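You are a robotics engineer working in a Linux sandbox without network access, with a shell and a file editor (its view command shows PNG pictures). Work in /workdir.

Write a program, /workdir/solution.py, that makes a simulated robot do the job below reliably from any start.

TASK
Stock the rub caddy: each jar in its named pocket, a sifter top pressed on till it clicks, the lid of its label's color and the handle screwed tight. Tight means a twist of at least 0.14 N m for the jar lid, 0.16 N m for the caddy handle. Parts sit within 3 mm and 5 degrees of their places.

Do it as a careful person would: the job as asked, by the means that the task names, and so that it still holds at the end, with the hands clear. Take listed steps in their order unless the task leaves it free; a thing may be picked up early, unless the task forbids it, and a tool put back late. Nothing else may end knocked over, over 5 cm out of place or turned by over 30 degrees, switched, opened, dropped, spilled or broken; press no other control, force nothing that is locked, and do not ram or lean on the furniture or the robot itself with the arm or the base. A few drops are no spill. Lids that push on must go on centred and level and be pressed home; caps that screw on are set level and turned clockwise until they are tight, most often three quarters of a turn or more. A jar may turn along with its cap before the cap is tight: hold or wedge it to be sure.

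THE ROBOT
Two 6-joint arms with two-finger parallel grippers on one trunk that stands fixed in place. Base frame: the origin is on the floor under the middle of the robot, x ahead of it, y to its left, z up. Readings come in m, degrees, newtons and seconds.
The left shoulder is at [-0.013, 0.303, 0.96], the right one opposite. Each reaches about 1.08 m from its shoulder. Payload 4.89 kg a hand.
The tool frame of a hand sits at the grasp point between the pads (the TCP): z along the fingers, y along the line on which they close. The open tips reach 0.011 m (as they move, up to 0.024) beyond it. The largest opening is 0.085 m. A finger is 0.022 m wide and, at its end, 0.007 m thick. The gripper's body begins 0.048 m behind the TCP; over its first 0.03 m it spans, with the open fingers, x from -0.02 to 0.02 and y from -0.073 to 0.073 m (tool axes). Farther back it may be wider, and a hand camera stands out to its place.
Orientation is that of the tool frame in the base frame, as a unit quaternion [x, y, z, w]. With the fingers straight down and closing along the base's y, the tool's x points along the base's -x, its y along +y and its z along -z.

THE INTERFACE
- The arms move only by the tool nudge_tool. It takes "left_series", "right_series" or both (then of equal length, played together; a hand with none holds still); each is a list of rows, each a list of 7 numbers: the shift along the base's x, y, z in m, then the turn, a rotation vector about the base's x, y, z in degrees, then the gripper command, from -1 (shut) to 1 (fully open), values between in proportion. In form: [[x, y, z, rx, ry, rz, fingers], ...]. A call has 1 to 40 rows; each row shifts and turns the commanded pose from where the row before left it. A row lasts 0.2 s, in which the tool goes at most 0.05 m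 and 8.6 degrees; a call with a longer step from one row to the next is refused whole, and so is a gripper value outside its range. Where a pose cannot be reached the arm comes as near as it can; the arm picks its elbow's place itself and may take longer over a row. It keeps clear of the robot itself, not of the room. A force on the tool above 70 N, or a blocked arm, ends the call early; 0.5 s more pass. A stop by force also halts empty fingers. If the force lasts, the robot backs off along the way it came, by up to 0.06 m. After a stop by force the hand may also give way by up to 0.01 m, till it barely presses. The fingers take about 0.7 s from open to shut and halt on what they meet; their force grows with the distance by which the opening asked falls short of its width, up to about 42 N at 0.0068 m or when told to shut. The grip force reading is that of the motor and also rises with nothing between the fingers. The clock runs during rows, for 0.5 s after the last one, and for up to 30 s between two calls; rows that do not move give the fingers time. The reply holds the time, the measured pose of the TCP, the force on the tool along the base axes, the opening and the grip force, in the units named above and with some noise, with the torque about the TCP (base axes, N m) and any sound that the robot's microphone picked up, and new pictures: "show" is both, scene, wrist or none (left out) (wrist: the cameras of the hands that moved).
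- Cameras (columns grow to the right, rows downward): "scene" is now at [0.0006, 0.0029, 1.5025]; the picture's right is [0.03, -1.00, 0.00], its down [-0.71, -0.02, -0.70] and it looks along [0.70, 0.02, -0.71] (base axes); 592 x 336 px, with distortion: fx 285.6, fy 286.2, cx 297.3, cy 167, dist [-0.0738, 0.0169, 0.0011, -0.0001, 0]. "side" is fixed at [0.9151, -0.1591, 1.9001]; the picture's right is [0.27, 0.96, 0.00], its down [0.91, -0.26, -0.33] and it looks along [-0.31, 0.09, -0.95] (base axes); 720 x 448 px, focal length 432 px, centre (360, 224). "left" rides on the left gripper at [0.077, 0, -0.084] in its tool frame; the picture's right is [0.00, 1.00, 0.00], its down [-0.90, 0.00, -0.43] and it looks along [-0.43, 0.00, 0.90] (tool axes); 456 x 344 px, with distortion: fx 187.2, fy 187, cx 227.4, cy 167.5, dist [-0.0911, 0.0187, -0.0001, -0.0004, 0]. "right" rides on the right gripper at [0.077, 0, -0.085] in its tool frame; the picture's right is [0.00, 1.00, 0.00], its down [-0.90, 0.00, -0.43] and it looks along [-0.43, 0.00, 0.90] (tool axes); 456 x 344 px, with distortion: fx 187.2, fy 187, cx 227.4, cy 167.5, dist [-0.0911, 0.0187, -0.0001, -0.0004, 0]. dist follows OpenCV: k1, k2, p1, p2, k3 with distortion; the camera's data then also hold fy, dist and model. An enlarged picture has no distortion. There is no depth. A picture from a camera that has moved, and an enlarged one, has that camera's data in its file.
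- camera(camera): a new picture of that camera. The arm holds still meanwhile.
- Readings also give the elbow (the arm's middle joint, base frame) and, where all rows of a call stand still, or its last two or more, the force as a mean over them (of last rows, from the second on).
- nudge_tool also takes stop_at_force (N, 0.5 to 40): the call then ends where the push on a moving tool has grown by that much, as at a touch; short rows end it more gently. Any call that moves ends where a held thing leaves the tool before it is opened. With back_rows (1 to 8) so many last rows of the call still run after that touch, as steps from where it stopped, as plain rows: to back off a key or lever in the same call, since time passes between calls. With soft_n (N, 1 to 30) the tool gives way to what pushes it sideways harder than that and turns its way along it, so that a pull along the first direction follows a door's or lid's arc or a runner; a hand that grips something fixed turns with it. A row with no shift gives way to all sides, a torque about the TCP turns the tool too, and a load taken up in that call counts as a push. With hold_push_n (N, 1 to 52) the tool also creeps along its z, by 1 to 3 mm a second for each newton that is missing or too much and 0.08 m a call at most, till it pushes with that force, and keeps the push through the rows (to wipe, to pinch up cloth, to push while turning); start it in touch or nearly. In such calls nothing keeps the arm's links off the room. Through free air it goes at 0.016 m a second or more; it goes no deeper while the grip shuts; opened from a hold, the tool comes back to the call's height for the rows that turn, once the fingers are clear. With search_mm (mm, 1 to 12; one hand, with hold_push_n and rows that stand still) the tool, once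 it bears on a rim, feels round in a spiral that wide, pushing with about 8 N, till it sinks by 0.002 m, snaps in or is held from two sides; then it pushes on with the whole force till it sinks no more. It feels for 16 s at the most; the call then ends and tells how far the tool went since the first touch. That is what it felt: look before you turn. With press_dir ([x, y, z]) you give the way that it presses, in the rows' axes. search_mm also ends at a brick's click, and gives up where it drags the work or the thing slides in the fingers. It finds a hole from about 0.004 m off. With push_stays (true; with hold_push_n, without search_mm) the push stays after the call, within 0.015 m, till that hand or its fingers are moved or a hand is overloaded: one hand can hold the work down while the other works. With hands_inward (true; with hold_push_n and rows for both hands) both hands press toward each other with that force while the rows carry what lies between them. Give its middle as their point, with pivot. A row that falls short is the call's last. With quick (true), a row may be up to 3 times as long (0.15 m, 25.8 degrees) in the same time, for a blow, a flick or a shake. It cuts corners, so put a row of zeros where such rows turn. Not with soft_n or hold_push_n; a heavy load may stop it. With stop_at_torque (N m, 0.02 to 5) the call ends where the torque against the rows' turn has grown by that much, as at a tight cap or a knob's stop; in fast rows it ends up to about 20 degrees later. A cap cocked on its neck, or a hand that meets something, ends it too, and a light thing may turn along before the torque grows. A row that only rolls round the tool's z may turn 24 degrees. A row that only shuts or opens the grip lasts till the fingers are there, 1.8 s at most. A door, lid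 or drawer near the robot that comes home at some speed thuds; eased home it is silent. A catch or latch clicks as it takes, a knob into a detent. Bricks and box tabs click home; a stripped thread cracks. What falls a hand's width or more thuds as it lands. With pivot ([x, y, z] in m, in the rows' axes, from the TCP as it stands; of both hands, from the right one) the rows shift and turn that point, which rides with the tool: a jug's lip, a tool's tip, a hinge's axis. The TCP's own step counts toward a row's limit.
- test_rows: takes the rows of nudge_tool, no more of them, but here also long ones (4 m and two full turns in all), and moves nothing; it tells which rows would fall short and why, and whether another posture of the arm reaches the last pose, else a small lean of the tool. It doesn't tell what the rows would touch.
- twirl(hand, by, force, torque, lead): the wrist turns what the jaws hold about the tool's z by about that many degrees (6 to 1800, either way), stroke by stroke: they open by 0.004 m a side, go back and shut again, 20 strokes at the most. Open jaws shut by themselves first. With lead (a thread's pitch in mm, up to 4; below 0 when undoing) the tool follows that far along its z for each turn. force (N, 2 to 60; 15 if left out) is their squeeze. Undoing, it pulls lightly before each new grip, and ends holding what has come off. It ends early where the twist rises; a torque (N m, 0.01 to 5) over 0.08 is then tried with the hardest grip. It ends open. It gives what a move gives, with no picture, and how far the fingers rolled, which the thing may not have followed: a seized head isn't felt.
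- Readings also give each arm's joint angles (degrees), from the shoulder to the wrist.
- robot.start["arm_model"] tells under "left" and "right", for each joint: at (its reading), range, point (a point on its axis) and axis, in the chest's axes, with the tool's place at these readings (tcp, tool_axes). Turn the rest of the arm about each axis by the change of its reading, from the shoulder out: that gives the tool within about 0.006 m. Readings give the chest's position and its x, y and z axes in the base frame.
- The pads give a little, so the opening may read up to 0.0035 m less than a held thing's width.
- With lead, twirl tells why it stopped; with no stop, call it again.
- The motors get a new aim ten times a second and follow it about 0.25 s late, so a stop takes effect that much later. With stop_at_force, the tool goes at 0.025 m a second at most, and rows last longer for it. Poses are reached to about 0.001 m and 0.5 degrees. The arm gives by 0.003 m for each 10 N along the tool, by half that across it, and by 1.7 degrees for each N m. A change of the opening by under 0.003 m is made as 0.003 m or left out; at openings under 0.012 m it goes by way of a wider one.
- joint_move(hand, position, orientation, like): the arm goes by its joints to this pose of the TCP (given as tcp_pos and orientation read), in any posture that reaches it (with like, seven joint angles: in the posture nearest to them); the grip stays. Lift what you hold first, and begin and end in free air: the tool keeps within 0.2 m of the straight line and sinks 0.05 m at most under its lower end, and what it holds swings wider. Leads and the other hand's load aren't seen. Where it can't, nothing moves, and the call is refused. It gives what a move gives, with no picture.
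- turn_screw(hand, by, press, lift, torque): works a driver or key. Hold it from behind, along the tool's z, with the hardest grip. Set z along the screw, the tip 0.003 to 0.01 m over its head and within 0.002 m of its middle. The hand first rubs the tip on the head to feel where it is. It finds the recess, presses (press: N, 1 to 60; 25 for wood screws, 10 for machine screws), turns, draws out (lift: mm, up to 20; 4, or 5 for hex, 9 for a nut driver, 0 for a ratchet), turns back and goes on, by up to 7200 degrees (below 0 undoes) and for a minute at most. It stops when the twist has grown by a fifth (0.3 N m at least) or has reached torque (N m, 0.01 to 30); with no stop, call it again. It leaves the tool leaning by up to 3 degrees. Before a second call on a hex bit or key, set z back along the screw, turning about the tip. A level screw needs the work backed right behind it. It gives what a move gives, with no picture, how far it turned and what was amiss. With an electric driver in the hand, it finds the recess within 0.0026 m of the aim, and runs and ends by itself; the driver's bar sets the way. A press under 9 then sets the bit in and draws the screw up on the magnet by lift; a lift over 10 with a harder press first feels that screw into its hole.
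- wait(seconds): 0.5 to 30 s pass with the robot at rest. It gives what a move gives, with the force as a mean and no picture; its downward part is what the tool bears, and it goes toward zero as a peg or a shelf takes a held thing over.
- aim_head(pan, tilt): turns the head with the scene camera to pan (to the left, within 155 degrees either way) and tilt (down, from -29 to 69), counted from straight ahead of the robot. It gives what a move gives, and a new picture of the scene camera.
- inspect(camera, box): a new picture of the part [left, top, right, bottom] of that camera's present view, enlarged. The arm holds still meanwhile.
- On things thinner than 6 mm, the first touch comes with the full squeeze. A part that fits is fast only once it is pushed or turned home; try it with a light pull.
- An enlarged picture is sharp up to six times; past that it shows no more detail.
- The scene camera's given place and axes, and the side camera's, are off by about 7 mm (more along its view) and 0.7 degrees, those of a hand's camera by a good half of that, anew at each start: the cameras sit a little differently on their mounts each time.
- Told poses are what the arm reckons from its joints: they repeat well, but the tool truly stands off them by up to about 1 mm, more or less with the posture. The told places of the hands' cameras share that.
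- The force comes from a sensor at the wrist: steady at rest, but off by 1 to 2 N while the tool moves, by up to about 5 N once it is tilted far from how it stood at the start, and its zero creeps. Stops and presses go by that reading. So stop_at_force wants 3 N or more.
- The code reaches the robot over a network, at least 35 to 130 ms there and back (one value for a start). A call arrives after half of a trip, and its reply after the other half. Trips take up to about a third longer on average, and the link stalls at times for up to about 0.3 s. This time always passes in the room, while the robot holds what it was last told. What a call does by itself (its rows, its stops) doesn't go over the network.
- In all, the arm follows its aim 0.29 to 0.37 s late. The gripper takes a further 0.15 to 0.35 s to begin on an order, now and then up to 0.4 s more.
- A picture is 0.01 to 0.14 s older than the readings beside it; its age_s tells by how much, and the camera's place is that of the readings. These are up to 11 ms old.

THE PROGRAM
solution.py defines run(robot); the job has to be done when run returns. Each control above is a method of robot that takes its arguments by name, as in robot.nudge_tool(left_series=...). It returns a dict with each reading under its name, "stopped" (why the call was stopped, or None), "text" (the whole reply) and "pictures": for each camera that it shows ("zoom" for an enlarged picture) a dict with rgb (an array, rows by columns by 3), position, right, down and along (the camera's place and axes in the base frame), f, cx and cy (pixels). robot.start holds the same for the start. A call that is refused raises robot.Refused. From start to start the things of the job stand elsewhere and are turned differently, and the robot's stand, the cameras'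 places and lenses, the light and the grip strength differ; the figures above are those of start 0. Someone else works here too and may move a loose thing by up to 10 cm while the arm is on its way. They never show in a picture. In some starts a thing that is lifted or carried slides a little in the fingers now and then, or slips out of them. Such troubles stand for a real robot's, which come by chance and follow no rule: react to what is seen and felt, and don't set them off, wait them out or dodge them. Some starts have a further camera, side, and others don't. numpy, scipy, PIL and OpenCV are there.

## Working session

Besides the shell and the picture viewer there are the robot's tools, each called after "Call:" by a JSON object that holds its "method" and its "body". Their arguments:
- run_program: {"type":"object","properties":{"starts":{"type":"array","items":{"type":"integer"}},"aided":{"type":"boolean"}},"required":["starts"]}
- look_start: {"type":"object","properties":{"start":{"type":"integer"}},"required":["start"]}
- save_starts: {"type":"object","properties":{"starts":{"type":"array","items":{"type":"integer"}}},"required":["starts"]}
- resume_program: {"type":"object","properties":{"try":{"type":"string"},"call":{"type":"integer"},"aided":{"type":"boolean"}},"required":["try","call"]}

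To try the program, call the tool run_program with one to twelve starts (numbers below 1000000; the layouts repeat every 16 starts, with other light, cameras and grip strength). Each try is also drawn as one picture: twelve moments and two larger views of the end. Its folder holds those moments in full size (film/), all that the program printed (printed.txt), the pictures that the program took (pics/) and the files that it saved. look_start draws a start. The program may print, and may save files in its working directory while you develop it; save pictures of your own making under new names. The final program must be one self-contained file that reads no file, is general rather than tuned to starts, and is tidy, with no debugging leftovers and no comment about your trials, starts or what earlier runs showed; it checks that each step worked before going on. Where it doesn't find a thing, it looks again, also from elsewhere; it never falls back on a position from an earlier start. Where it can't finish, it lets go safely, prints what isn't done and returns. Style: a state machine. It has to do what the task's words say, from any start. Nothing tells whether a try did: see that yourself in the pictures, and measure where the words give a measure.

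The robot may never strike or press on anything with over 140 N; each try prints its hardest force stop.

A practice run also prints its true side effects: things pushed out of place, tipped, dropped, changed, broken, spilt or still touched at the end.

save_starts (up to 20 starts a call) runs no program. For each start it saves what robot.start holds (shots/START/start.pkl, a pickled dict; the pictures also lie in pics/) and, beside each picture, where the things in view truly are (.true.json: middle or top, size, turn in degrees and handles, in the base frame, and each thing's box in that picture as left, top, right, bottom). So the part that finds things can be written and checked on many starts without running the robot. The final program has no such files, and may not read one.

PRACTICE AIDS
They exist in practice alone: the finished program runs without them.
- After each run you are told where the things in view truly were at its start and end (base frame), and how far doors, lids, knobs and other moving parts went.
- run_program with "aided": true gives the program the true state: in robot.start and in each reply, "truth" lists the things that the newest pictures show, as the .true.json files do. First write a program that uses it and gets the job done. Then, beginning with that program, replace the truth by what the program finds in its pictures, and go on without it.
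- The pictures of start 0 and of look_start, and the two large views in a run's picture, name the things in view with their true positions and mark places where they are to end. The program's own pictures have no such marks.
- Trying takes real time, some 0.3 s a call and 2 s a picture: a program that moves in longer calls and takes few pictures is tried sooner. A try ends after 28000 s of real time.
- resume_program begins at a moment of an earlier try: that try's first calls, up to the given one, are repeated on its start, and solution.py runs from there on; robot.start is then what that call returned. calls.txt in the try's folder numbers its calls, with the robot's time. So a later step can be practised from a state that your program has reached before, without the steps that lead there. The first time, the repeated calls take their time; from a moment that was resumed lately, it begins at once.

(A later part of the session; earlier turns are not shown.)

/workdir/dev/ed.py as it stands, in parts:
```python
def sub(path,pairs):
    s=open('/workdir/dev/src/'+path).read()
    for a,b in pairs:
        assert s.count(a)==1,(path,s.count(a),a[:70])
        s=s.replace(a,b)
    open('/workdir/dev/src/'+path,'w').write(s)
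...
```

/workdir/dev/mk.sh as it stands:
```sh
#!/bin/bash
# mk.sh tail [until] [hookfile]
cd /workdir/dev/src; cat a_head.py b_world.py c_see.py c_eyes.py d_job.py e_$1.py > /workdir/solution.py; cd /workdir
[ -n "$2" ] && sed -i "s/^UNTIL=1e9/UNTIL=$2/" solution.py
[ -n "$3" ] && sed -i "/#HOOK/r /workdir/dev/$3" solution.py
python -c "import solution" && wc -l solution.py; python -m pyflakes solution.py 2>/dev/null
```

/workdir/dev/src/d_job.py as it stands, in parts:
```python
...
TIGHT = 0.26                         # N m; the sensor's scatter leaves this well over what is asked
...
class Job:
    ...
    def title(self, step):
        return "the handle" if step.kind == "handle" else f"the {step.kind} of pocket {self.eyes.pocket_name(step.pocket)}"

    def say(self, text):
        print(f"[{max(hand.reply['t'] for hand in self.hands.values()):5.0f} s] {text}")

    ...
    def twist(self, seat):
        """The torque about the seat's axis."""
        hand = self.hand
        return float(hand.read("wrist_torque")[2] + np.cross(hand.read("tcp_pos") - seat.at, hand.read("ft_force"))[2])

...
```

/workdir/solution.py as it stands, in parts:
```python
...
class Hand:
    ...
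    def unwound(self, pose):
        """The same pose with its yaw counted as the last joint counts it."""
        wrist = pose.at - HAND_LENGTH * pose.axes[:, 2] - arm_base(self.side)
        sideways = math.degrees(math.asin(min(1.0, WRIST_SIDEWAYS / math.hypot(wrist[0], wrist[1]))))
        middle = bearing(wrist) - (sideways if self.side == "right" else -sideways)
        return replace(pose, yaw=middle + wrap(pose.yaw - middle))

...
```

```bash
cd /workdir/dev/src; sed -n 301,600p d_job.py; cat e_run.py e_dev.py ../h_drop.py
```

```text
            hand.grip(opening)
            self.rise(0.06)
            return self.survey
        at, axes = hand.measured()
        self.grip = replace(self.grip, offset=(part.at - at) @ axes * [1, 0, 1])
        self.loose.remove(part)
        self.aims, self.clicks, self.fast, self.fresh = 0, hand.clicks, False, False
        return self.bring if plan.seats else self.put_down

    def bring(self):
        """Carry the part till it is high over its seat, and see that the caddy is still there."""
        hand, seat = self.hand, self.seat(self.step)
        over = self.looking_pose(np.array([*seat.at[:2], TRAVEL_FLOOR + 0.015]))
        if not self.carry(within_reach(hand.side, over)):
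            return self.lost
        if self.follow_caddy(self.eyes.look(hand).without(self.tall_things() + [self.held()])):
            self.setback("the caddy has been moved", 0.5)
            _, yaw = best_put(hand.side, self.grip, self.seat(self.step), self.obstacles(), True)
            self.plan = replace(self.plan, yaw=self.plan.yaw if yaw is None else yaw)
            return self.set_aside if yaw is None or self.step.setbacks >= MOST_SETBACKS else self.bring
        return self.aim

    def looking_pose(self, point):
        """The pose in which the held part is at point, and leans so that the camera sees under it."""
        return self.grip.pose(point, self.plan.yaw, max(0.0, 20.0 - self.grip.lean))

    def find_seat(self):
        """Where the held part is to go, as the camera shows it, or None."""
        step, seat = self.step, self.seat(self.step)
        if step.kind in RESTS_ON:
            below = self.seat(Step(RESTS_ON[step.kind], step.pocket))
            seen = self.eyes.measure_seated(self.hand, below, self.beside(seat) + [self.held()])
            return seen and replace(seat, at=seen.at + seat.at - below.at)
        seen = self.eyes.measure_caddy(self.hand, self.caddy, seat.point(MEETS[step.kind] * UP), self.tall_things() + [self.held()])
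        if seen is None:
            return None
        self.caddy = replace(seen, at=np.array([*seen.at[:2], COUNTER]))
        return replace(seat_of(seen, step.kind, step.pocket), colour=seat.colour)

    def beside(self, seat):
        return [thing for thing in self.tall_things() if flat_distance(thing.at, seat.at) > 0.02]

    def aim(self):
        """Bring the part near its seat and measure both."""
        step, hand = self.step, self.hand
        gap = MEETS[step.kind] + (0.045 if step.kind in RESTS_ON else 0.014)
        if not hand.travel(self.looking_pose(self.seat(step).at + gap * UP), 0.0) or not self.holding():
            return self.lost
        self.grip = self.eyes.measure_grip(hand, self.held(), self.grip) or self.grip
        self.goal = self.find_seat()
        if self.goal is None:
            self.setback("its seat is not where it was")
            return self.set_aside
        seated = self.grip.pose(self.goal.at, self.plan.yaw)
        if clearance(hand.side, seated, self.grip.width + LEAVING_ROOM, self.obstacles()) < 0.0005:
            self.setback("the part has slid too far in the fingers")
            return self.set_aside
        return self.insert

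    def insert(self):
        """Lower the part onto its seat, and feel whether it went on."""
        kind, hand, grip = self.step.kind, self.hand, self.grip
        yaw = self.plan.yaw + (wrap(self.goal.yaw - self.plan.yaw, 90.0) if kind == "jar" else 0.0)
        ahead = heading(yaw)
        seat = self.goal.at + AIM_SHIFTS[self.aims] @ np.array([ahead, heading(yaw + 90)])
        rim = seat + MEETS[kind] * UP
        if kind in ("sifter", "lid"):
            # With its near edge dipped, a cap hooks round the neck and draws it to the middle as it is levelled.
            way = [grip.pose(rim + 0.001 * (forward * ahead + up * UP), yaw, dip) for forward, up, dip in (
                (-4, 10, 12), (-4, 4, 12), (-4, 1.2, 12), (-2, 1.2, 12), (0, 1.2, 12), (2, 1.1, 12), (2, 0.8, 12),
                (2, -0.3, 8), (1.5, -1.3, 4), (1, -2.2, 0), (0, -3, 0))]
            hand.travel(way[0], 0.0)
            hand.play(way)
        else:
            above = grip.pose(rim + 0.005 * UP, yaw)
            hand.reach(above, offset=grip.offset, within=0.0005)
        hand.move(grip.pose(seat - 0.002 * UP, yaw), step=0.003, stop_at_force=10 if kind == "jar" else 5)
        if not self.holding():
            return self.lost
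        height = hand.point(grip.offset)[2] - seat[2]
        if height < ENTERED[kind]:
            return {"jar": self.check, "sifter": self.press}.get(kind, self.screw)
        self.say(f"{self.title(self.step)}: stopped {height * 1000:.1f} mm above its seat")
        hand.move(hand.pose.shifted((MEETS[kind] + 0.008 - min(height, MEETS[kind])) * UP), step=0.006)
        self.aims += 1
        if self.aims < len(AIM_SHIFTS):
            return self.aim
        self.setback("it does not go on", 2.5)
        return self.set_aside

    def press(self):
        """Press the held sifter till it clicks, for as long as the pads do not slide on it."""
        hand = self.hand
        height, depth, sunk = hand.read("tcp_pos")[2], 0.0, 0.0
        for push in [0.008] + [0.002] * 9:
            if hand.clicks > self.clicks or sunk > 0.003:
                break
            hand.move(hand.pose.shifted(-push * UP), step=0.002)
            depth, sunk = depth + push, height - hand.read("tcp_pos")[2]
        hand.move(hand.pose.shifted((depth - sunk) * UP), step=0.005)
        self.fast = hand.clicks > self.clicks
        return self.check if self.fast else self.press_on_top

    def press_on_top(self):
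        """Press the sifter home with the shut finger tips, provided that it sits level."""
        hand = self.hand
        if not self.sits_well(self.look_at_seat()):
            return self.check
        hand.grip(SHUT)
        tips = np.array([math.copysign(0.011, hand.pose.tilt) * (abs(hand.pose.tilt) > 5), 0.0, tip_length(SHUT)])
        on_top = Pose.placing(tips, self.goal.point([0.0, 0.0, SIFTER_HEIGHT]), hand.pose.yaw, hand.pose.tilt)
        for force in (26, 33, 40):
            hand.reach(on_top.shifted(0.008 * UP))
            hand.move(on_top.shifted(-0.04 * UP), step=0.002, stop_at_force=force)
            self.fast = hand.clicks > self.clicks
            if self.fast:
                return self.check
        self.say(f"{self.title(self.step)}: pressed hard, but no click was heard")
        return self.check

    def screw(self):
        """Turn the lid or handle clockwise, stroke by stroke, till it is tight."""
        hand, turned = self.hand, 0.0
        self.grip = replace(self.grip, offset=self.grip.offset * [1, 0, 1])
        seat = replace(self.goal, at=np.array([*hand.point(self.grip.offset)[:2], self.goal.at[2]]))
        while turned < MOST_TURNING[self.step.kind]:
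            yaw = hand.unwound(hand.pose).yaw
            low, high = stroke_range(hand.side, self.grip, seat, yaw, self.obstacles())
            if yaw - low < 25:
                self.let_go()
                self.grip = self.plan.grip
                hand.reach(self.grip.pose(seat.at + 0.002 * UP, high), offset=self.grip.offset)
                hand.grip(SHUT)
                yaw = hand.unwound(hand.pose).yaw
            if not self.holding():
                return self.lost
            if self.turn_to(seat, low + 8, angle=5.0, hold_push_n=PUSH, press_dir=DOWN, stop_at_torque=0.2):
                hand.move(hand.pose.shifted(0.8 * PUSH / STIFFNESS * UP))
            elif self.tighten(seat):
                self.fast = True
                self.say(f"{self.title(self.step)}: tight after {turned + yaw - hand.unwound(hand.pose).yaw:.0f} degrees")
                return self.check
            turned += max(10.0, yaw - hand.unwound(hand.pose).yaw)
        self.setback("it does not get tight")
        return self.check

    def turn_to(self, seat, yaw, **options):
        """Turn the held part about its axis, at the height that it has."""
        foot = np.array([*seat.at[:2], self.hand.point(self.grip.offset)[2]])
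        return self.hand.move(self.grip.pose(foot, yaw), offset=self.grip.offset, **options)

    def twist(self, seat):
        """The torque about the seat's axis."""
        hand = self.hand
        return float(hand.read("wrist_torque")[2] + np.cross(hand.read("tcp_pos") - seat.at, hand.read("ft_force"))[2])

    def tighten(self, seat):
        """Turn on in small steps. True, with the part let go, if the twist proves it tight."""
        hand = self.hand
        yaw, idle = hand.pose.yaw, self.twist(seat)
        for count in range(1, 11):
            self.turn_to(seat, yaw - 2.0 * count)
            twist = self.twist(seat)
            if twist - idle > TIGHT + 0.04:
                self.let_go()
                self.say(f"   twist {twist - idle:.2f} / {twist - self.twist(seat):.2f}")
                if twist - self.twist(seat) > TIGHT - 0.02:
                    return True
                hand.grip(SHUT)
                return False
            if count >= 4 and twist - idle < 0.07:
                break
        return False

    def look_at_seat(self):
        """Let go, draw back and measure the part on its seat; None if it is not there."""
        hand = self.hand
        if self.holding():
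            self.let_go()
        self.rise(max(0.0, self.goal.at[2] + 0.055 - hand.point(self.grip.offset)[2]))
        seen = self.eyes.measure_seated(hand, self.goal, self.beside(self.goal))
        if seen is None:
            hand.travel(within_reach(hand.side, self.grip.pose(self.goal.at + 0.06 * UP, self.plan.yaw, 20.0 - self.grip.lean)), 0.0)
            seen = self.eyes.measure_seated(hand, self.goal, self.beside(self.goal))
        return seen

    def sits_well(self, seen):
        return (seen is not None and flat_distance(seen.at, self.goal.at) < 0.004
                and abs(seen.at[2] - self.goal.at[2]) < 0.0035 and abs(seen.pitch) < 5.0)

    def check(self):
        """See whether the part sits as it should."""
        seen = self.look_at_seat()
        if self.sits_well(seen):
            self.step.done = True
            self.say(f"{self.title(self.step)}: done")
            return self.choose
        self.setback("it does not sit as it should")
        if seen is None or self.fast or self.step.setbacks >= MOST_SETBACKS:
            return self.survey
        self.part = replace(seen, yaw=self.hand.pose.yaw)
        return self.take_off

    def take_off(self):
        """Take a part that sits badly off its seat, to set it anew."""
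        hand = self.hand
        pick = self.plan.grip.pose(self.part.at, self.part.yaw)
        hand.move(pick.shifted(0.035 * UP), opening=self.grip.width + TAKING_ROOM)
        hand.move(pick, step=0.005, stop_at_force=7)
        hand.grip(SHUT)
        at, axes = hand.measured()
        self.grip = Grip((self.part.at - at) @ axes * [1, 0, 1], pick.tilt - self.part.pitch, self.grip.width)
        self.rise(0.03)
        return self.aim

    def set_aside(self):
        """Find a free place for the held part."""
        part, hand = self.part, self.hand
        for place in self.free_places(part):
            for goal in resting(part, place, hand.side, -90.0, True):
                if self.on_area(goal) and min(other.gap(goal.spine()).min() for other in self.obstacles()) > part.radius + 0.02:
                    _, yaw = best_put(hand.side, self.grip, goal, self.obstacles(), False)
                    if yaw is not None:
                        self.plan = replace(self.plan, goal=replace(goal, yaw=yaw), yaw=yaw, seats=False)
                        return lambda: self.put_down() and self.survey
        pitch = self.plan.pick.tilt - self.plan.grip.lean
        self.plan = replace(self.plan, goal=replace(part, yaw=self.plan.pick.yaw, pitch=pitch), yaw=self.plan.pick.yaw)
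        return lambda: self.put_down() and self.survey

    def put_down(self):
        """Leave the held part on the counter."""
        hand, goal = self.hand, self.plan.goal
        if not self.carry(self.grip.pose(goal.at + 0.025 * UP, goal.yaw, goal.pitch)):
            return self.lost
        self.grip = self.eyes.measure_grip(hand, self.held(), self.grip) or self.grip
        hand.move(self.grip.pose(goal.at - 0.001 * UP, goal.yaw, goal.pitch), step=0.004, stop_at_force=4)
        self.let_go()
        self.rise(0.05)
        self.loose.append(goal)
        return self.choose

    def lost(self):
        """The part has left the fingers, or the hand has met something."""
        if self.holding():
            self.setback("the hand met something on its way")
            self.rise(0.04)
            return self.set_aside
        self.setback("the part has slipped out of the fingers")
        self.fallen = True
        self.rise(0.05)
        return self.survey

    def finish(self):
        if self.hand:
            self.park(self.hand)
        undone = [self.title(step) for step in self.steps if not step.done]
        self.say("not done: " + ", ".join(undone) if undone else "the caddy is stocked")
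        return None


def facing(caddy):
    """The heading in which the robot looks across the caddy."""
    return caddy.yaw + 90 if heading(caddy.yaw + 90) @ caddy.at > 0 else caddy.yaw - 90


def overlook(caddy, ahead, along, swing, side_at_work):
    """The side and pose of a hand that looks down from high over this place by the caddy."""
    wish = Pose(caddy.at + turn(facing(caddy)) @ [ahead, along, 0.30], facing(caddy) + swing, 0.0)
    poses = {side: within_reach(side, wish) for side in SIDES}
    side = min(SIDES, key=lambda side: flat_distance(poses[side].at, wish.at) + (posture(side, poses[side]) is None) - 0.04 * (side == side_at_work))
    return side, poses[side]


def calibration_poses(side, caddy):
    along = heading(facing(caddy) + 90)
    centre = caddy.at + along * np.clip((arm_base(side) - caddy.at) @ along, -0.1, 0.1)
    return [within_reach(side, Pose(centre + height * UP - 0.04 * heading(facing(caddy) + swing), facing(caddy) + swing, tilt))
            for swing, tilt, height in ((-35.0, 10.0, 0.21), (35.0, 10.0, 0.21), (0.0, 30.0, 0.18))]


def run(robot):
    Job(robot).run()

import sys,pickle,contextlib,time
UNTIL=1e9
class Spy:
    def __init__(s,robot):
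        s.r=robot; s.start=robot.start; s.Refused=robot.Refused; s.f=open('trace.txt','w'); s.n=0; s.pics=[]; s.truth=robot.start.get('truth'); s.t=0
    def __getattr__(s,name):
        fn=getattr(s.r,name)
        def call(**k):
            r=fn(**k); s.n+=1; s.t=r.get('t',s.t)
            if name in('camera','inspect'):
                key,p=next(iter(r['pictures'].items())); p=dict(p); p['rgb']=cv2.imencode('.png',p['rgb'])[1]; s.pics.append((key,p))
                if r.get('truth') is not None: s.truth=r['truth']
            if name in('nudge_tool','wait'):
                side='left' if 'left_series' in k else 'right' if 'right_series' in k else s.side
                s.side=side
                fr=sys._getframe(1); st=[]
                while fr:
                    if isinstance(fr.f_locals.get('self'),Job): st.append(fr.f_code.co_name)
                    fr=fr.f_back
                A=Rotation.from_quat(r[side+'_orientation']).as_matrix()
                heard=r['text'].split('heard')[1].split('\n')[0][:30] if 'heard' in r['text'] else ''
                print('%4d %6.1f %s %-22s p %s yaw %6.1f tilt %5.1f F %s T %s w %.1f g %.0f %s %s'%(s.n,r['t'],side[0],'<'.join(st[:-1])[:22],np.round(np.array(r[side+'_tcp_pos'])*1e3,1),bearing(A[:,1])-90,math.degrees(math.atan2(-A[2,0],-A[2,2])),np.round(r[side+'_ft_force'],1),np.round(r[side+'_wrist_torque'],2),r[side+'_width']*1e3,r[side+'_gripper_force'],str(r['stopped'] or '')[:50],heard),file=s.f,flush=True)
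            if r.get('t',0)>UNTIL: raise Over
            return r
        return call
KINDS={'rub caddy':'caddy','jar lid':'lid','sifter top':'sifter','caddy handle':'handle'}
def err(spy,t):
    if t is None: return 'None'
    o='%s %s %s y%.0f p%.1f s%.2f'%(t.kind,t.colour,(t.at*1e3).round(0),t.yaw,t.pitch,t.score)
    T=[x for x in spy.truth or [] if 'centre' in x and KINDS.get(x['name'],'jar' if 'rub jar' in x['name'] else '')==t.kind]
    if T:
        m=t.middle+(.007*UP if t.kind=='caddy' else 0); x=min(T,key=lambda x:np.linalg.norm(x['centre']-m))
        o+=' err %s dy %.1f tilt %s'%(((m-x['centre'])*1e3).round(1),wrap(t.yaw-x.get('yaw',0),90) if t.kind in('jar','caddy') else 0,x.get('tilt'))
    return o
def plain(a):
    if isinstance(a,Hand): return ('Hand',a.side,{k:v for k,v in a.reply.items() if k.startswith(a.side)},plain(a.pose))
    if isinstance(a,(Thing,Grip,Pose)): return (type(a).__name__,dict(vars(a)))
    if isinstance(a,View): return ('View',)
    if isinstance(a,list): return [plain(x) for x in a]
    return a
def watch(job,spy):
    eyes=job.eyes; count=[0]
    def wrapm(name):
        fn=getattr(eyes,name)
        def call(*a):
            args=[plain(x) for x in a]; t0=time.process_time(); r=fn(*a); count[0]+=1
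            pickle.dump(dict(name=name,args=args,pics=spy.pics,mounts=dict(eyes.mounts),truth=spy.truth,result=plain(r),call=spy.n),open('e%03d.pkl'%count[0],'wb')); spy.pics=[]
            if name=='measure_grip' and r: g=job.grip; job.grip=r; o=err(spy,job.held())+' d %s'%((r.offset-g.offset)*1e3).round(1); job.grip=g
            elif name=='caddy_from_head': o=' | '.join(err(spy,t) for t in r)
            elif name=='scan': o='; '.join('%s %s %.2f'%(t.kind,t.colour,t.score) for t in r)
            elif name=='calibrate': o=err(spy,r)+' %s'%(eyes.mounts.get(a[0],np.zeros(6))*1e3).round(1)
            else: o=err(spy,r) if r is None or isinstance(r,Thing) else str(r)
            print('  e%03d c%d %s %.1fs: %s'%(count[0],spy.n,name,time.process_time()-t0,o))
            return r
        setattr(eyes,name,call)
    for n in('caddy_from_head','caddy_near','calibrate','scan','any_gone','measure','measure_grip','measure_caddy','measure_seated'): wrapm(n)
    sv=job.survey
    def survey(*a,**k):
        r=sv(*a,**k); want=sum(not s.done for s in job.steps)
        if len(job.loose)!=want: print('[survey] %d of %d'%(len(job.loose),want))
        for t in job.loose: print('    loose',err(spy,t))
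        return r
    job.survey=survey
def run(robot):
    np.set_printoptions(suppress=True,linewidth=200)
    spy=Spy(robot); job=Job(spy); watch(job,spy)
    #HOOK
    with open('out.txt','w',buffering=1) as f, contextlib.redirect_stdout(f):
        try: job.run()
        except Over: print('[cut]')
    for l in open('out.txt'):
        if l.startswith('[') and not l.rstrip().endswith(': done') and 'twist' not in l and 'tight after' not in l: print(l.rstrip()[:150])
    rng=np.random.default_rng(int(abs(robot.start['left_tcp_pos'][0])*1e4)); hit=set(); carry=job.carry
    def dropping(pose):
        if job.step not in hit and job.plan.seats:
            hit.add(job.step); h=job.hand; n=int(rng.integers(1,4)); print('[drop] %s after %d rows'%(job.part.kind,n))
            rows=[[0,0,.035,0,0,0,-1]]*n+[[0,0,.03,0,0,0,1]]*3
            h.reply=spy.nudge_tool(**{h.side+'_series':rows}); h.sync(); h.grip(SHUT); return False
        return carry(pose)
    job.carry=dropping
```

```bash
cd /workdir/dev; cat ed.py; python - <<'E'
from ed import *
sub('d_job.py',[('''                self.say(f"   twist {twist - idle:.2f} / {twist - self.twist(seat):.2f}")
                if twist - self.twist(seat) > TIGHT - 0.02:
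                    return True
''','''                twist -= self.twist(seat)
                if twist > TIGHT - 0.02:
                    self.say(f"{self.title(self.step)}: tight at {twist:.2f} N m")
                    return True
'''),('''                self.say(f"{self.title(self.step)}: tight after {turned + yaw - hand.unwound(hand.pose).yaw:.0f} degrees")
''','')])
E
sed -i "s/ and 'twist' not in l and 'tight after' not in l/ and 'tight at' not in l/" src/e_dev.py
./mk.sh run; cp ../solution.py /workdir/dev/safe_v1.py
```

```text
def sub(path,pairs):
    s=open('/workdir/dev/src/'+path).read()
    for a,b in pairs:
        assert s.count(a)==1,(path,s.count(a),a[:70])
        s=s.replace(a,b)
    open('/workdir/dev/src/'+path,'w').write(s)
def between(path,a,b,new):
    s=open('/workdir/dev/src/'+path).read(); assert s.count(a)==1,(a,s.count(a)); i=s.index(a); j=s.index(b,i) if b else len(s); open('/workdir/dev/src/'+path,'w').write(s[:i]+new+s[j:])
1807 solution.py
```

Call:
{"method": "run_program", "body": {"starts": [2001,2003,2006,2008,2010,2013], "aided": false}}

```text
start 2001: the program ran to its end; ended at 913 s after 519 calls; force stops 0; side effects: none; picture: runs/029_start2001/film.png
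truly, at the start (base frame, m): rub caddy middle [0.585, 0.588, 0.935], turned -45.0 degrees; beef rub jar middle [0.532, 0.368, 0.958], turned -104.0 degrees; pork rub jar middle [0.378, 0.71, 0.958], turned 42.0 degrees; chicken rub jar middle [0.737, 0.209, 0.958], turned 0.0 degrees; lamb rub jar middle [0.219, 0.675, 0.958], turned -95.0 degrees; sifter top middle [0.476, 0.534, 0.914], turned 104.0 degrees; jar lid middle [0.726, 0.597, 0.92], turned -139.0 degrees; sifter top middle [0.751, 0.436, 0.914], turned -109.0 degrees; jar lid middle [0.393, 0.555, 0.92], turned 86.0 degrees; sifter top middle [0.411, 0.634, 0.914], turned -32.0 degrees; jar lid middle [0.573, 0.439, 0.92], turned 0.0 degrees; sifter top middle [0.714, 0.323, 0.914], turned -148.0 degrees; jar lid middle [0.311, 0.525, 0.92], turned 35.0 degrees; caddy handle middle [0.418, 0.391, 0.92], turned -32.0 degrees; dish cloth middle [0.233, 0.899, 0.911], its own corners [[0.27, 0.68, 0.911], [0.445, 0.927, 0.911], [0.201, 1.108, 0.911], [0.026, 0.861, 0.911]], 100% lying open; lid middle [0.495, 1.061, 1.137], turned -35.0 degrees
truly, at the end (base frame, m): rub caddy middle [0.584, 0.588, 0.935], turned -46.0 degrees; beef rub jar middle [0.495, 0.689, 0.97], turned -48.0 degrees; pork rub jar middle [0.549, 0.634, 0.97], turned 42.0 degrees; chicken rub jar middle [0.63, 0.551, 0.97], turned 42.0 degrees; lamb rub jar middle [0.683, 0.496, 0.97], turned -48.0 degrees; sifter top middle [0.495, 0.689, 1.017], turned 134.0 degrees; jar lid middle [0.495, 0.689, 1.015], turned -173.0 degrees; sifter top middle [0.683, 0.496, 1.017], turned -66.0 degrees; jar lid middle [0.549, 0.634, 1.015], turned 19.0 degrees; sifter top middle [0.63, 0.551, 1.017], turned -16.0 degrees; jar lid middle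 [0.63, 0.551, 1.015], turned -56.0 degrees; sifter top middle [0.549, 0.634, 1.017], turned -102.0 degrees; jar lid middle [0.683, 0.496, 1.015], turned -36.0 degrees; caddy handle middle [0.589, 0.592, 1.013], turned -117.0 degrees
truly, parts that move: cutlery drawer slides from 0 (shut) to 425 (open) mm: 0 at the start, 0 to 0 on the way, 0 at the end; head of the pepper mill turns from 0 (shut) to 3600 (open) degrees: 0 at the start, 0 to 0 on the way, 0 at the end; corner drawer slides from 0 (shut) to 425 (open) mm: 0 at the start, 0 to 0 on the way, 0 at the end; dial turns from 0 (shut) to 355 (open) degrees: 0 at the start, 0 to 0 on the way, 0 at the end
[   68 s] the jar of pocket BEEF: done
[   94 s] the jar of pocket CHICKEN: done
[  119 s] the jar of pocket PORK: done
[  150 s] the jar of pocket LAMB: done
[  179 s] the sifter of pocket BEEF: done
[  210 s] the sifter of pocket PORK: done
[  239 s] the sifter of pocket CHICKEN: done
[  270 s] the sifter of pocket LAMB: done
[  360 s] the lid of pocket PORK: tight at 0.59 N m
[  362 s] the lid of pocket PORK: done
[  449 s] the lid of pocket CHICKEN: tight at 0.42 N m
[  451 s] the lid of pocket CHICKEN: done
[  540 s] the lid of pocket BEEF: tight at 0.87 N m
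[  542 s] the lid of pocket BEEF: done
[  624 s] the lid of pocket LAMB: tight at 0.48 N m
[  625 s] the lid of pocket LAMB: done
[  661 s] the handle: stopped 12.7 mm above its seat
[  906 s] the handle: tight at 0.28 N m
[  908 s] the handle: done
[  913 s] the caddy is stocked

start 2003: the program ran to its end; ended at 1072 s after 728 calls; force stops 0; side effects: none; picture: runs/029_start2003/film.png
truly, at the start (base frame, m): rub caddy middle [0.932, -0.058, 0.935], turned 94.0 degrees; beef rub jar middle [0.664, -0.404, 0.958], turned 126.0 degrees; pork rub jar middle [0.82, 0.168, 0.958], turned -155.0 degrees; chicken rub jar middle [0.815, -0.467, 0.958], turned -16.0 degrees; lamb rub jar middle [0.744, 0.132, 0.958], turned 65.0 degrees; sifter top middle [0.828, 0.097, 0.914], turned -65.0 degrees; jar lid middle [0.812, -0.186, 0.92], turned -78.0 degrees; sifter top middle [0.666, 0.067, 0.914], turned 119.0 degrees; jar lid middle [0.703, -0.187, 0.92], turned -83.0 degrees; sifter top middle [0.833, 0.026, 0.914], turned -23.0 degrees; jar lid middle [0.686, -0.116, 0.92], turned 124.0 degrees; sifter top middle [0.924, -0.33, 0.914], turned -74.0 degrees; jar lid middle [0.664, -0.019, 0.92], turned -125.0 degrees; caddy handle middle [0.733, -0.321, 0.925], turned 8.0 degrees
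truly, at the end (base frame, m): rub caddy middle [0.934, -0.057, 0.935], turned 93.0 degrees; beef rub jar middle [0.935, -0.193, 0.97], turned 91.0 degrees; pork rub jar middle [0.93, -0.116, 0.97], turned -179.0 degrees; chicken rub jar middle [0.923, 0.0, 0.97], turned 1.0 degrees; lamb rub jar middle [0.919, 0.077, 0.97], turned 91.0 degrees; sifter top middle [0.93, -0.116, 1.017], turned -102.0 degrees; jar lid middle [0.935, -0.193, 1.015], turned 172.0 degrees; sifter top middle [0.923, 0.0, 1.017], turned 89.0 degrees; jar lid middle [0.93, -0.116, 1.015], turned 167.0 degrees; sifter top middle [0.935, -0.193, 1.017], turned -52.0 degrees; jar lid middle [0.923, 0.0, 1.015], turned 14.0 degrees; sifter top middle [0.919, 0.077, 1.017], turned -86.0 degrees; jar lid middle [0.919, 0.077, 1.015], turned -172.0 degrees; caddy handle middle [0.927, -0.058, 1.013], turned -166.0 degrees
truly, parts that move: cutlery drawer slides from 0 (shut) to 425 (open) mm: 0 at the start, 0 to 0 on the way, 0 at the end; corner drawer slides from 0 (shut) to 425 (open) mm: 0 at the start, 0 to 0 on the way, 0 at the end; head of the pepper mill turns from 0 (shut) to 3600 (open) degrees: 0 at the start, 0 to 0 on the way, 0 at the end; dial turns from 0 (shut) to 355 (open) degrees: 0 at the start, 0 to 0 on the way, 0 at the end
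[   74 s] the jar of pocket LAMB: done
[  103 s] the jar of pocket BEEF: done
[  128 s] the jar of pocket PORK: done
[  153 s] the jar of pocket CHICKEN: done
[  165 s] the sifter of pocket BEEF: the fingers closed to 0 mm
[  225 s] the sifter of pocket BEEF: done
[  256 s] the sifter of pocket PORK: done
[  284 s] the sifter of pocket CHICKEN: done
[  313 s] the sifter of pocket LAMB: done
[  405 s] the lid of pocket BEEF: tight at 0.58 N m
[  406 s] the lid of pocket BEEF: done
[  506 s] the lid of pocket PORK: tight at 0.64 N m
[  507 s] the lid of pocket PORK: done
[  603 s] the lid of pocket CHICKEN: tight at 0.55 N m
[  604 s] the lid of pocket CHICKEN: done
[  706 s] the lid of pocket LAMB: tight at 0.25 N m
[  708 s] the lid of pocket LAMB: done
[ 1065 s] the handle: tight at 0.30 N m
[ 1067 s] the handle: done
[ 1072 s] the caddy is stocked

start 2006: the program ran to its end; ended at 1141 s after 656 calls; force stops 0; side effects: none; picture: runs/029_start2006/film.png
truly, at the start (base frame, m): rub caddy middle [0.974, -0.056, 0.935], turned -101.0 degrees; beef rub jar middle [0.792, -0.168, 0.958], turned -9.0 degrees; pork rub jar middle [0.855, 0.177, 0.958], turned -105.0 degrees; chicken rub jar middle [0.723, -0.363, 0.958], turned 2.0 degrees; lamb rub jar middle [0.738, 0.166, 0.958], turned -166.0 degrees; sifter top middle [0.677, 0.012, 0.915], turned -88.0 degrees; jar lid middle [0.739, 0.03, 0.92], turned 173.0 degrees; sifter top middle [0.723, -0.167, 0.914], turned 142.0 degrees; jar lid middle [0.811, 0.055, 0.92], turned -69.0 degrees; sifter top middle [0.847, -0.099, 0.914], turned 48.0 degrees; jar lid middle [0.955, -0.288, 0.92], turned 58.0 degrees; sifter top middle [0.695, -0.286, 0.914], turned 0.0 degrees;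 jar lid middle [0.765, -0.087, 0.92], turned -90.0 degrees; caddy handle middle [0.744, -0.23, 0.925], turned -174.0 degrees
truly, at the end (base frame, m): rub caddy middle [0.974, -0.056, 0.935], turned -102.0 degrees; beef rub jar middle [1.008, 0.074, 0.97], turned 166.0 degrees; pork rub jar middle [0.992, -0.001, 0.97], turned -104.0 degrees; chicken rub jar middle [0.969, -0.114, 0.97], turned -14.0 degrees; lamb rub jar middle [0.953, -0.19, 0.97], turned 166.0 degrees; sifter top middle [0.969, -0.114, 1.017], turned -126.0 degrees; jar lid middle [1.008, 0.074, 1.015], turned 94.0 degrees; sifter top middle [0.992, -0.001, 1.017], turned -155.0 degrees; jar lid middle [0.992, -0.001, 1.015], turned -151.0 degrees; sifter top middle [1.008, 0.074, 1.017], turned 71.0 degrees; jar lid middle [0.969, -0.114, 1.015], turned -45.0 degrees; sifter top middle [0.953, -0.19, 1.017], turned 74.0 degrees; jar lid middle [0.953, -0.19, 1.015], turned 145.0 degrees; caddy handle middle [0.98, -0.058, 1.013], turned -15.0 degrees
truly, parts that move: cutlery drawer slides from 0 (shut) to 425 (open) mm: 0 at the start, 0 to 0 on the way, 0 at the end; corner drawer slides from 0 (shut) to 425 (open) mm: 0 at the start, 0 to 0 on the way, 0 at the end; head of the pepper mill turns from 0 (shut) to 3600 (open) degrees: 0 at the start, 0 to 0 on the way, 0 at the end; dial turns from 0 (shut) to 355 (open) degrees: 0 at the start, 0 to 0 on the way, 0 at the end
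[   90 s] the jar of pocket LAMB: done
[  117 s] the jar of pocket CHICKEN: done
[  146 s] the jar of pocket PORK: stopped 4.0 mm above its seat
[  160 s] the jar of pocket PORK: done
[  173 s] the jar of pocket BEEF: the part has slipped out of the fingers
[  255 s] the jar of pocket BEEF: done
[  290 s] the sifter of pocket BEEF: done
[  323 s] the sifter of pocket PORK: done
[  361 s] the sifter of pocket CHICKEN: done
[  396 s] the sifter of pocket LAMB: done
[  496 s] the lid of pocket LAMB: tight at 0.43 N m
[  497 s] the lid of pocket LAMB: done
[  600 s] the lid of pocket CHICKEN: tight at 0.48 N m
[  602 s] the lid of pocket CHICKEN: done
[  711 s] the lid of pocket BEEF: tight at 0.69 N m
[  713 s] the lid of pocket BEEF: done
[  828 s] the lid of pocket PORK: tight at 0.30 N m
[  830 s] the lid of pocket PORK: done
[ 1134 s] the handle: tight at 0.25 N m
[ 1135 s] the handle: done
[ 1141 s] the caddy is stocked

start 2008: the program ran to its end; ended at 997 s after 606 calls; force stops 0; side effects: none; picture: runs/029_start2008/film.png
truly, at the start (base frame, m): rub caddy middle [0.618, 0.615, 0.935], turned -46.0 degrees; beef rub jar middle [0.832, 0.426, 0.958], turned -48.0 degrees; pork rub jar middle [0.483, 0.813, 0.958], turned -6.0 degrees; chicken rub jar middle [0.714, 0.228, 0.958], turned -19.0 degrees; lamb rub jar middle [0.216, 0.615, 0.958], turned 16.0 degrees; sifter top middle [0.29, 0.65, 0.914], turned -17.0 degrees; jar lid middle [0.355, 0.729, 0.92], turned -48.0 degrees; sifter top middle [0.427, 0.557, 0.914], turned -6.0 degrees; jar lid middle [0.505, 0.37, 0.92], turned 17.0 degrees; sifter top middle [0.672, 0.392, 0.914], turned 156.0 degrees; jar lid middle [0.621, 0.251, 0.92], turned 23.0 degrees;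 sifter top middle [0.418, 0.663, 0.914], turned 79.0 degrees; jar lid middle [0.363, 0.517, 0.92], turned -9.0 degrees; caddy handle middle [0.524, 0.466, 0.925], turned -47.0 degrees; dish cloth middle [0.233, 0.899, 0.911], its own corners [[0.27, 0.68, 0.911], [0.445, 0.927, 0.911], [0.201, 1.108, 0.911], [0.026, 0.861, 0.911]], 100% lying open; measuring jug middle [0.347, 1.153, 0.982], turned 75.0 degrees
truly, at the end (base frame, m): rub caddy middle [0.616, 0.615, 0.935], turned -46.0 degrees; beef rub jar middle [0.528, 0.718, 0.97], turned -49.0 degrees; pork rub jar middle [0.581, 0.662, 0.97], turned -49.0 degrees; chicken rub jar middle [0.661, 0.578, 0.97], turned 41.0 degrees; lamb rub jar middle [0.714, 0.522, 0.97], turned 131.0 degrees; sifter top middle [0.714, 0.522, 1.017], turned -66.0 degrees; jar lid middle [0.528, 0.718, 1.015], turned -141.0 degrees; sifter top middle [0.581, 0.662, 1.017], turned 12.0 degrees; jar lid middle [0.581, 0.662, 1.015], turned -22.0 degrees; sifter top middle [0.661, 0.578, 1.017], turned -156.0 degrees; jar lid middle [0.661, 0.578, 1.015], turned -11.0 degrees; sifter top middle [0.528, 0.718, 1.017], turned 87.0 degrees; jar lid middle [0.714, 0.522, 1.015], turned -22.0 degrees; caddy handle middle [0.621, 0.62, 1.013], turned -133.0 degrees
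truly, parts that move: cutlery drawer slides from 0 (shut) to 425 (open) mm: 0 at the start, 0 to 0 on the way, 0 at the end; head of the pepper mill turns from 0 (shut) to 3600 (open) degrees: 0 at the start, 0 to 0 on the way, 0 at the end; corner drawer slides from 0 (shut) to 425 (open) mm: 0 at the start, 0 to 0 on the way, 0 at the end; dial turns from 0 (shut) to 355 (open) degrees: 0 at the start, 0 to 0 on the way, 0 at the end
[   63 s] the jar of pocket CHICKEN: stopped 21.3 mm above its seat
[   69 s] the jar of pocket CHICKEN: stopped 20.7 mm above its seat
[   75 s] the jar of pocket CHICKEN: stopped 20.4 mm above its seat
[   81 s] the jar of pocket CHICKEN: stopped 20.8 mm above its seat
[   87 s] the jar of pocket CHICKEN: stopped 20.9 mm above its seat
[   93 s] the jar of pocket CHICKEN: stopped 20.3 mm above its seat
[   98 s] the jar of pocket CHICKEN: stopped 20.7 mm above its seat
[  106 s] the jar of pocket CHICKEN: stopped 20.5 mm above its seat
[  113 s] the jar of pocket CHICKEN: stopped 23.3 mm above its seat
[  121 s] the jar of pocket CHICKEN: stopped 20.1 mm above its seat
[  122 s] the jar of pocket CHICKEN: it does not go on
[  175 s] the jar of pocket BEEF: done
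[  198 s] the jar of pocket PORK: done
[  226 s] the jar of pocket LAMB: done
[  253 s] the jar of pocket CHICKEN: done
[  284 s] the sifter of pocket BEEF: done
[  314 s] the sifter of pocket PORK: done
[  345 s] the sifter of pocket CHICKEN: done
[  376 s] the sifter of pocket LAMB: done
[  461 s] the lid of pocket BEEF: tight at 0.57 N m
[  462 s] the lid of pocket BEEF: done
[  548 s] the lid of pocket PORK: tight at 0.48 N m
[  549 s] the lid of pocket PORK: done
[  634 s] the lid of pocket CHICKEN: tight at 0.34 N m
[  635 s] the lid of pocket CHICKEN: done
[  717 s] the lid of pocket LAMB: tight at 0.61 N m
[  718 s] the lid of pocket LAMB: done
[  991 s] the handle: tight at 0.30 N m
[  992 s] the handle: done
[  997 s] the caddy is stocked

start 2010: the program ran to its end; ended at 951 s after 625 calls; force stops 0; side effects: none; picture: runs/029_start2010/film.png
truly, at the start (base frame, m): rub caddy middle [0.871, -0.09, 0.935], turned -84.0 degrees; beef rub jar middle [0.799, -0.393, 0.958], turned -60.0 degrees; pork rub jar middle [0.896, 0.146, 0.958], turned 75.0 degrees; chicken rub jar middle [0.744, -0.318, 0.958], turned 82.0 degrees; lamb rub jar middle [0.64, 0.155, 0.958], turned 49.0 degrees; sifter top middle [0.74, 0.103, 0.914], turned -132.0 degrees; jar lid middle [0.625, -0.089, 0.92], turned -85.0 degrees; sifter top middle [0.755, -0.041, 0.914], turned 32.0 degrees; jar lid middle [0.812, 0.156, 0.92], turned 71.0 degrees; sifter top middle [0.599, -0.307, 0.914], turned -53.0 degrees; jar lid middle [0.62, -0.189, 0.92], turned 105.0 degrees; sifter top middle [0.761, -0.192, 0.914], turned -86.0 degrees; jar lid middle [0.75, -0.106, 0.92], turned 95.0 degrees; caddy handle middle [0.648, -0.427, 0.925], turned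 112.0 degrees
truly, at the end (base frame, m): rub caddy middle [0.871, -0.09, 0.935], turned -85.0 degrees; beef rub jar middle [0.865, 0.045, 0.97], turned -87.0 degrees; pork rub jar middle [0.929, 0.066, 0.932], turned -76.0 degrees; chicken rub jar middle [0.883, -0.147, 0.97], turned 93.0 degrees; lamb rub jar middle [0.891, -0.224, 0.97], turned 3.0 degrees; sifter top middle [0.891, -0.224, 1.017], turned -160.0 degrees; jar lid middle [0.865, 0.045, 1.015], turned -124.0 degrees; sifter top middle [0.755, -0.041, 0.914], turned 32.0 degrees; jar lid middle [0.812, 0.156, 0.92], turned 71.0 degrees; sifter top middle [0.865, 0.045, 1.017], turned 5.0 degrees; jar lid middle [0.883, -0.147, 1.015], turned -2.0 degrees; sifter top middle [0.883, -0.147, 1.017], turned -103.0 degrees; jar lid middle [0.891, -0.224, 1.015], turned -24.0 degrees; caddy handle middle [0.878, -0.089, 1.013], turned -165.0 degrees
truly, parts that move: corner drawer slides from 0 (shut) to 425 (open) mm: 0 at the start, 0 to 0 on the way, 0 at the end; head of the pepper mill turns from 0 (shut) to 3600 (open) degrees: 0 at the start, 0 to 0 on the way, 0 at the end; cutlery drawer slides from 0 (shut) to 425 (open) mm: 0 at the start, 0 to 0 on the way, 0 at the end; dial turns from 0 (shut) to 355 (open) degrees: 0 at the start, 0 to 0 on the way, 0 at the end
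[   65 s] the jar of pocket PORK: the part has slipped out of the fingers
[  116 s] the jar of pocket LAMB: done
[  142 s] the jar of pocket BEEF: done
[  168 s] the jar of pocket CHICKEN: done
[  168 s] the jar of pocket PORK: the hands cannot get at it
[  188 s] the jar of pocket PORK: the hands cannot get at it
[  211 s] the jar of pocket PORK: the hands cannot get at it
[  271 s] the sifter of pocket BEEF: done
[  308 s] the sifter of pocket CHICKEN: done
[  338 s] the sifter of pocket LAMB: done
[  425 s] the lid of pocket CHICKEN: tight at 0.26 N m
[  426 s] the lid of pocket CHICKEN: done
[  512 s] the lid of pocket LAMB: tight at 0.25 N m
[  513 s] the lid of pocket LAMB: done
[  601 s] the lid of pocket BEEF: tight at 0.28 N m
[  602 s] the lid of pocket BEEF: done
[  945 s] the handle: tight at 0.26 N m
[  946 s] the handle: done
[  951 s] not done: the jar of pocket PORK, the sifter of pocket PORK, the lid of pocket PORK

start 2013: the program ran to its end; ended at 902 s after 537 calls; force stops 0; side effects: none; picture: runs/029_start2013/film.png
truly, at the start (base frame, m): rub caddy middle [0.87, -0.172, 0.935], turned -81.0 degrees; beef rub jar middle [0.795, -0.463, 0.958], turned 49.0 degrees; pork rub jar middle [0.75, 0.055, 0.958], turned 54.0 degrees; chicken rub jar middle [0.718, -0.525, 0.958], turned -77.0 degrees; lamb rub jar middle [0.607, 0.086, 0.958], turned -106.0 degrees; sifter top middle [0.701, -0.055, 0.914], turned -117.0 degrees; jar lid middle [0.69, -0.215, 0.92], turned 178.0 degrees; sifter top middle [0.938, 0.071, 0.914], turned -8.0 degrees; jar lid middle [0.618, -0.011, 0.92], turned 138.0 degrees; sifter top middle [0.742, -0.365, 0.914], turned -31.0 degrees; jar lid middle [0.583, -0.315, 0.92],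 turned -130.0 degrees; sifter top middle [0.702, -0.141, 0.914], turned 52.0 degrees; jar lid middle [0.596, -0.089, 0.92], turned -30.0 degrees; caddy handle middle [0.68, -0.357, 0.925], turned 97.0 degrees
truly, at the end (base frame, m): rub caddy middle [0.869, -0.171, 0.935], turned -81.0 degrees; beef rub jar middle [0.854, -0.037, 0.97], turned 97.0 degrees; pork rub jar middle [0.866, -0.113, 0.97], turned 7.0 degrees; chicken rub jar middle [0.885, -0.227, 0.97], turned -83.0 degrees; lamb rub jar middle [0.897, -0.303, 0.97], turned -173.0 degrees; sifter top middle [0.885, -0.227, 1.017], turned -135.0 degrees; jar lid middle [0.854, -0.037, 1.015], turned 86.0 degrees; sifter top middle [0.897, -0.303, 1.017], turned -18.0 degrees; jar lid middle [0.866, -0.113, 1.015], turned 18.0 degrees; sifter top middle [0.854, -0.037, 1.017], turned -38.0 degrees; jar lid middle [0.885, -0.227, 1.015], turned 134.0 degrees; sifter top middle [0.866, -0.113, 1.017], turned 30.0 degrees; jar lid middle [0.897, -0.303, 1.015], turned -147.0 degrees; caddy handle middle [0.876, -0.17, 1.013], turned -158.0 degrees
truly, parts that move: corner drawer slides from 0 (shut) to 425 (open) mm: 0 at the start, 0 to 0 on the way, 0 at the end; dial turns from 0 (shut) to 355 (open) degrees: 0 at the start, 0 to 0 on the way, 0 at the end; head of the pepper mill turns from 0 (shut) to 3600 (open) degrees: 0 at the start, 0 to 0 on the way, 0 at the end; cutlery drawer slides from 0 (shut) to 425 (open) mm: 0 at the start, 0 to 0 on the way, 0 at the end
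[   68 s] the jar of pocket CHICKEN: done
[   94 s] the jar of pocket PORK: done
[  120 s] the jar of pocket LAMB: done
[  145 s] the jar of pocket BEEF: done
[  178 s] the sifter of pocket BEEF: done
[  208 s] the sifter of pocket PORK: done
[  238 s] the sifter of pocket CHICKEN: done
[  269 s] the sifter of pocket LAMB: done
[  361 s] the lid of pocket LAMB: tight at 0.59 N m
[  362 s] the lid of pocket LAMB: done
[  450 s] the lid of pocket CHICKEN: tight at 0.37 N m
[  451 s] the lid of pocket CHICKEN: done
[  542 s] the lid of pocket PORK: tight at 0.34 N m
[  543 s] the lid of pocket PORK: done
[  629 s] the lid of pocket BEEF: tight at 0.25 N m
[  630 s] the lid of pocket BEEF: done
[  895 s] the handle: tight at 0.24 N m
[  896 s] the handle: done
[  902 s] the caddy is stocked
```

View /workdir/runs/029_start2010/film.png

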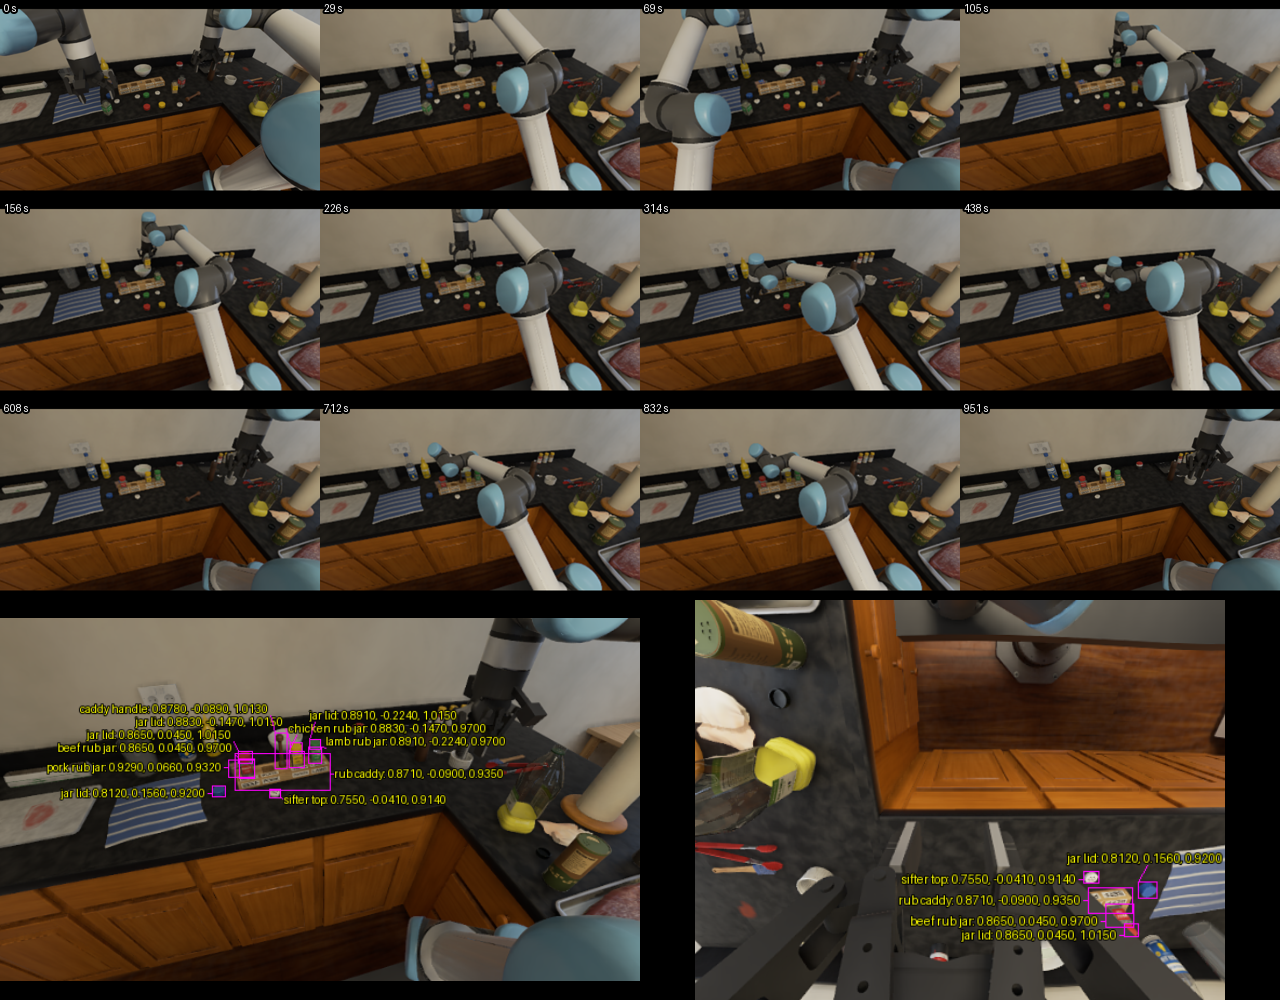

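```bash
cd /workdir/runs; ls 029_start2010 029_start2010/film; ls 029_start2010/pics | wc -l; sed -n 1,60p 029_start2010/calls.txt | cut -c1-220
```

```text
029_start2010:
calls.txt
film
film.png
pics
printed.txt
solution.py

029_start2010/film:
00_0s.png
01_29s.png
02_69s.png
03_105s.png
04_156s.png
05_226s.png
06_314s.png
07_438s.png
08_608s.png
09_712s.png
10_832s.png
11_951s.png
340
1 3.1 s nudge_tool
2 5.4 s nudge_tool
3 5.5 s camera
4 6.2 s inspect
5 10.5 s nudge_tool
6 10.6 s camera
7 13.6 s nudge_tool
8 13.7 s camera
9 13.8 s inspect
10 13.9 s inspect
11 17.0 s nudge_tool
12 17.1 s camera
13 17.2 s inspect
14 17.2 s inspect
15 19.8 s nudge_tool
16 19.8 s camera
17 19.9 s inspect
18 20.0 s inspect
19 23.9 s nudge_tool
20 24.0 s camera
21 24.4 s inspect
22 24.5 s inspect
23 24.7 s inspect
24 24.8 s inspect
25 24.9 s inspect
26 25.2 s inspect
27 25.5 s inspect
28 25.7 s inspect
29 25.8 s inspect
30 26.0 s inspect
31 26.2 s inspect
32 26.4 s inspect
33 26.6 s inspect
34 26.9 s inspect
35 27.1 s inspect
36 29.1 s nudge_tool
37 29.1 s camera
38 29.4 s inspect
39 29.5 s inspect
40 29.7 s inspect
41 30.3 s inspect
42 30.5 s inspect
43 30.7 s inspect
44 30.9 s inspect
45 31.1 s inspect
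46 31.6 s inspect
47 36.0 s nudge_tool
48 40.1 s nudge_tool
49 40.2 s camera
50 40.3 s inspect
51 40.4 s inspect
52 43.3 s nudge_tool
53 43.4 s camera
54 43.5 s inspect
55 43.6 s inspect
56 46.1 s nudge_tool
57 46.1 s camera
58 46.2 s inspect
59 46.3 s inspect
60 50.3 s nudge_tool
```

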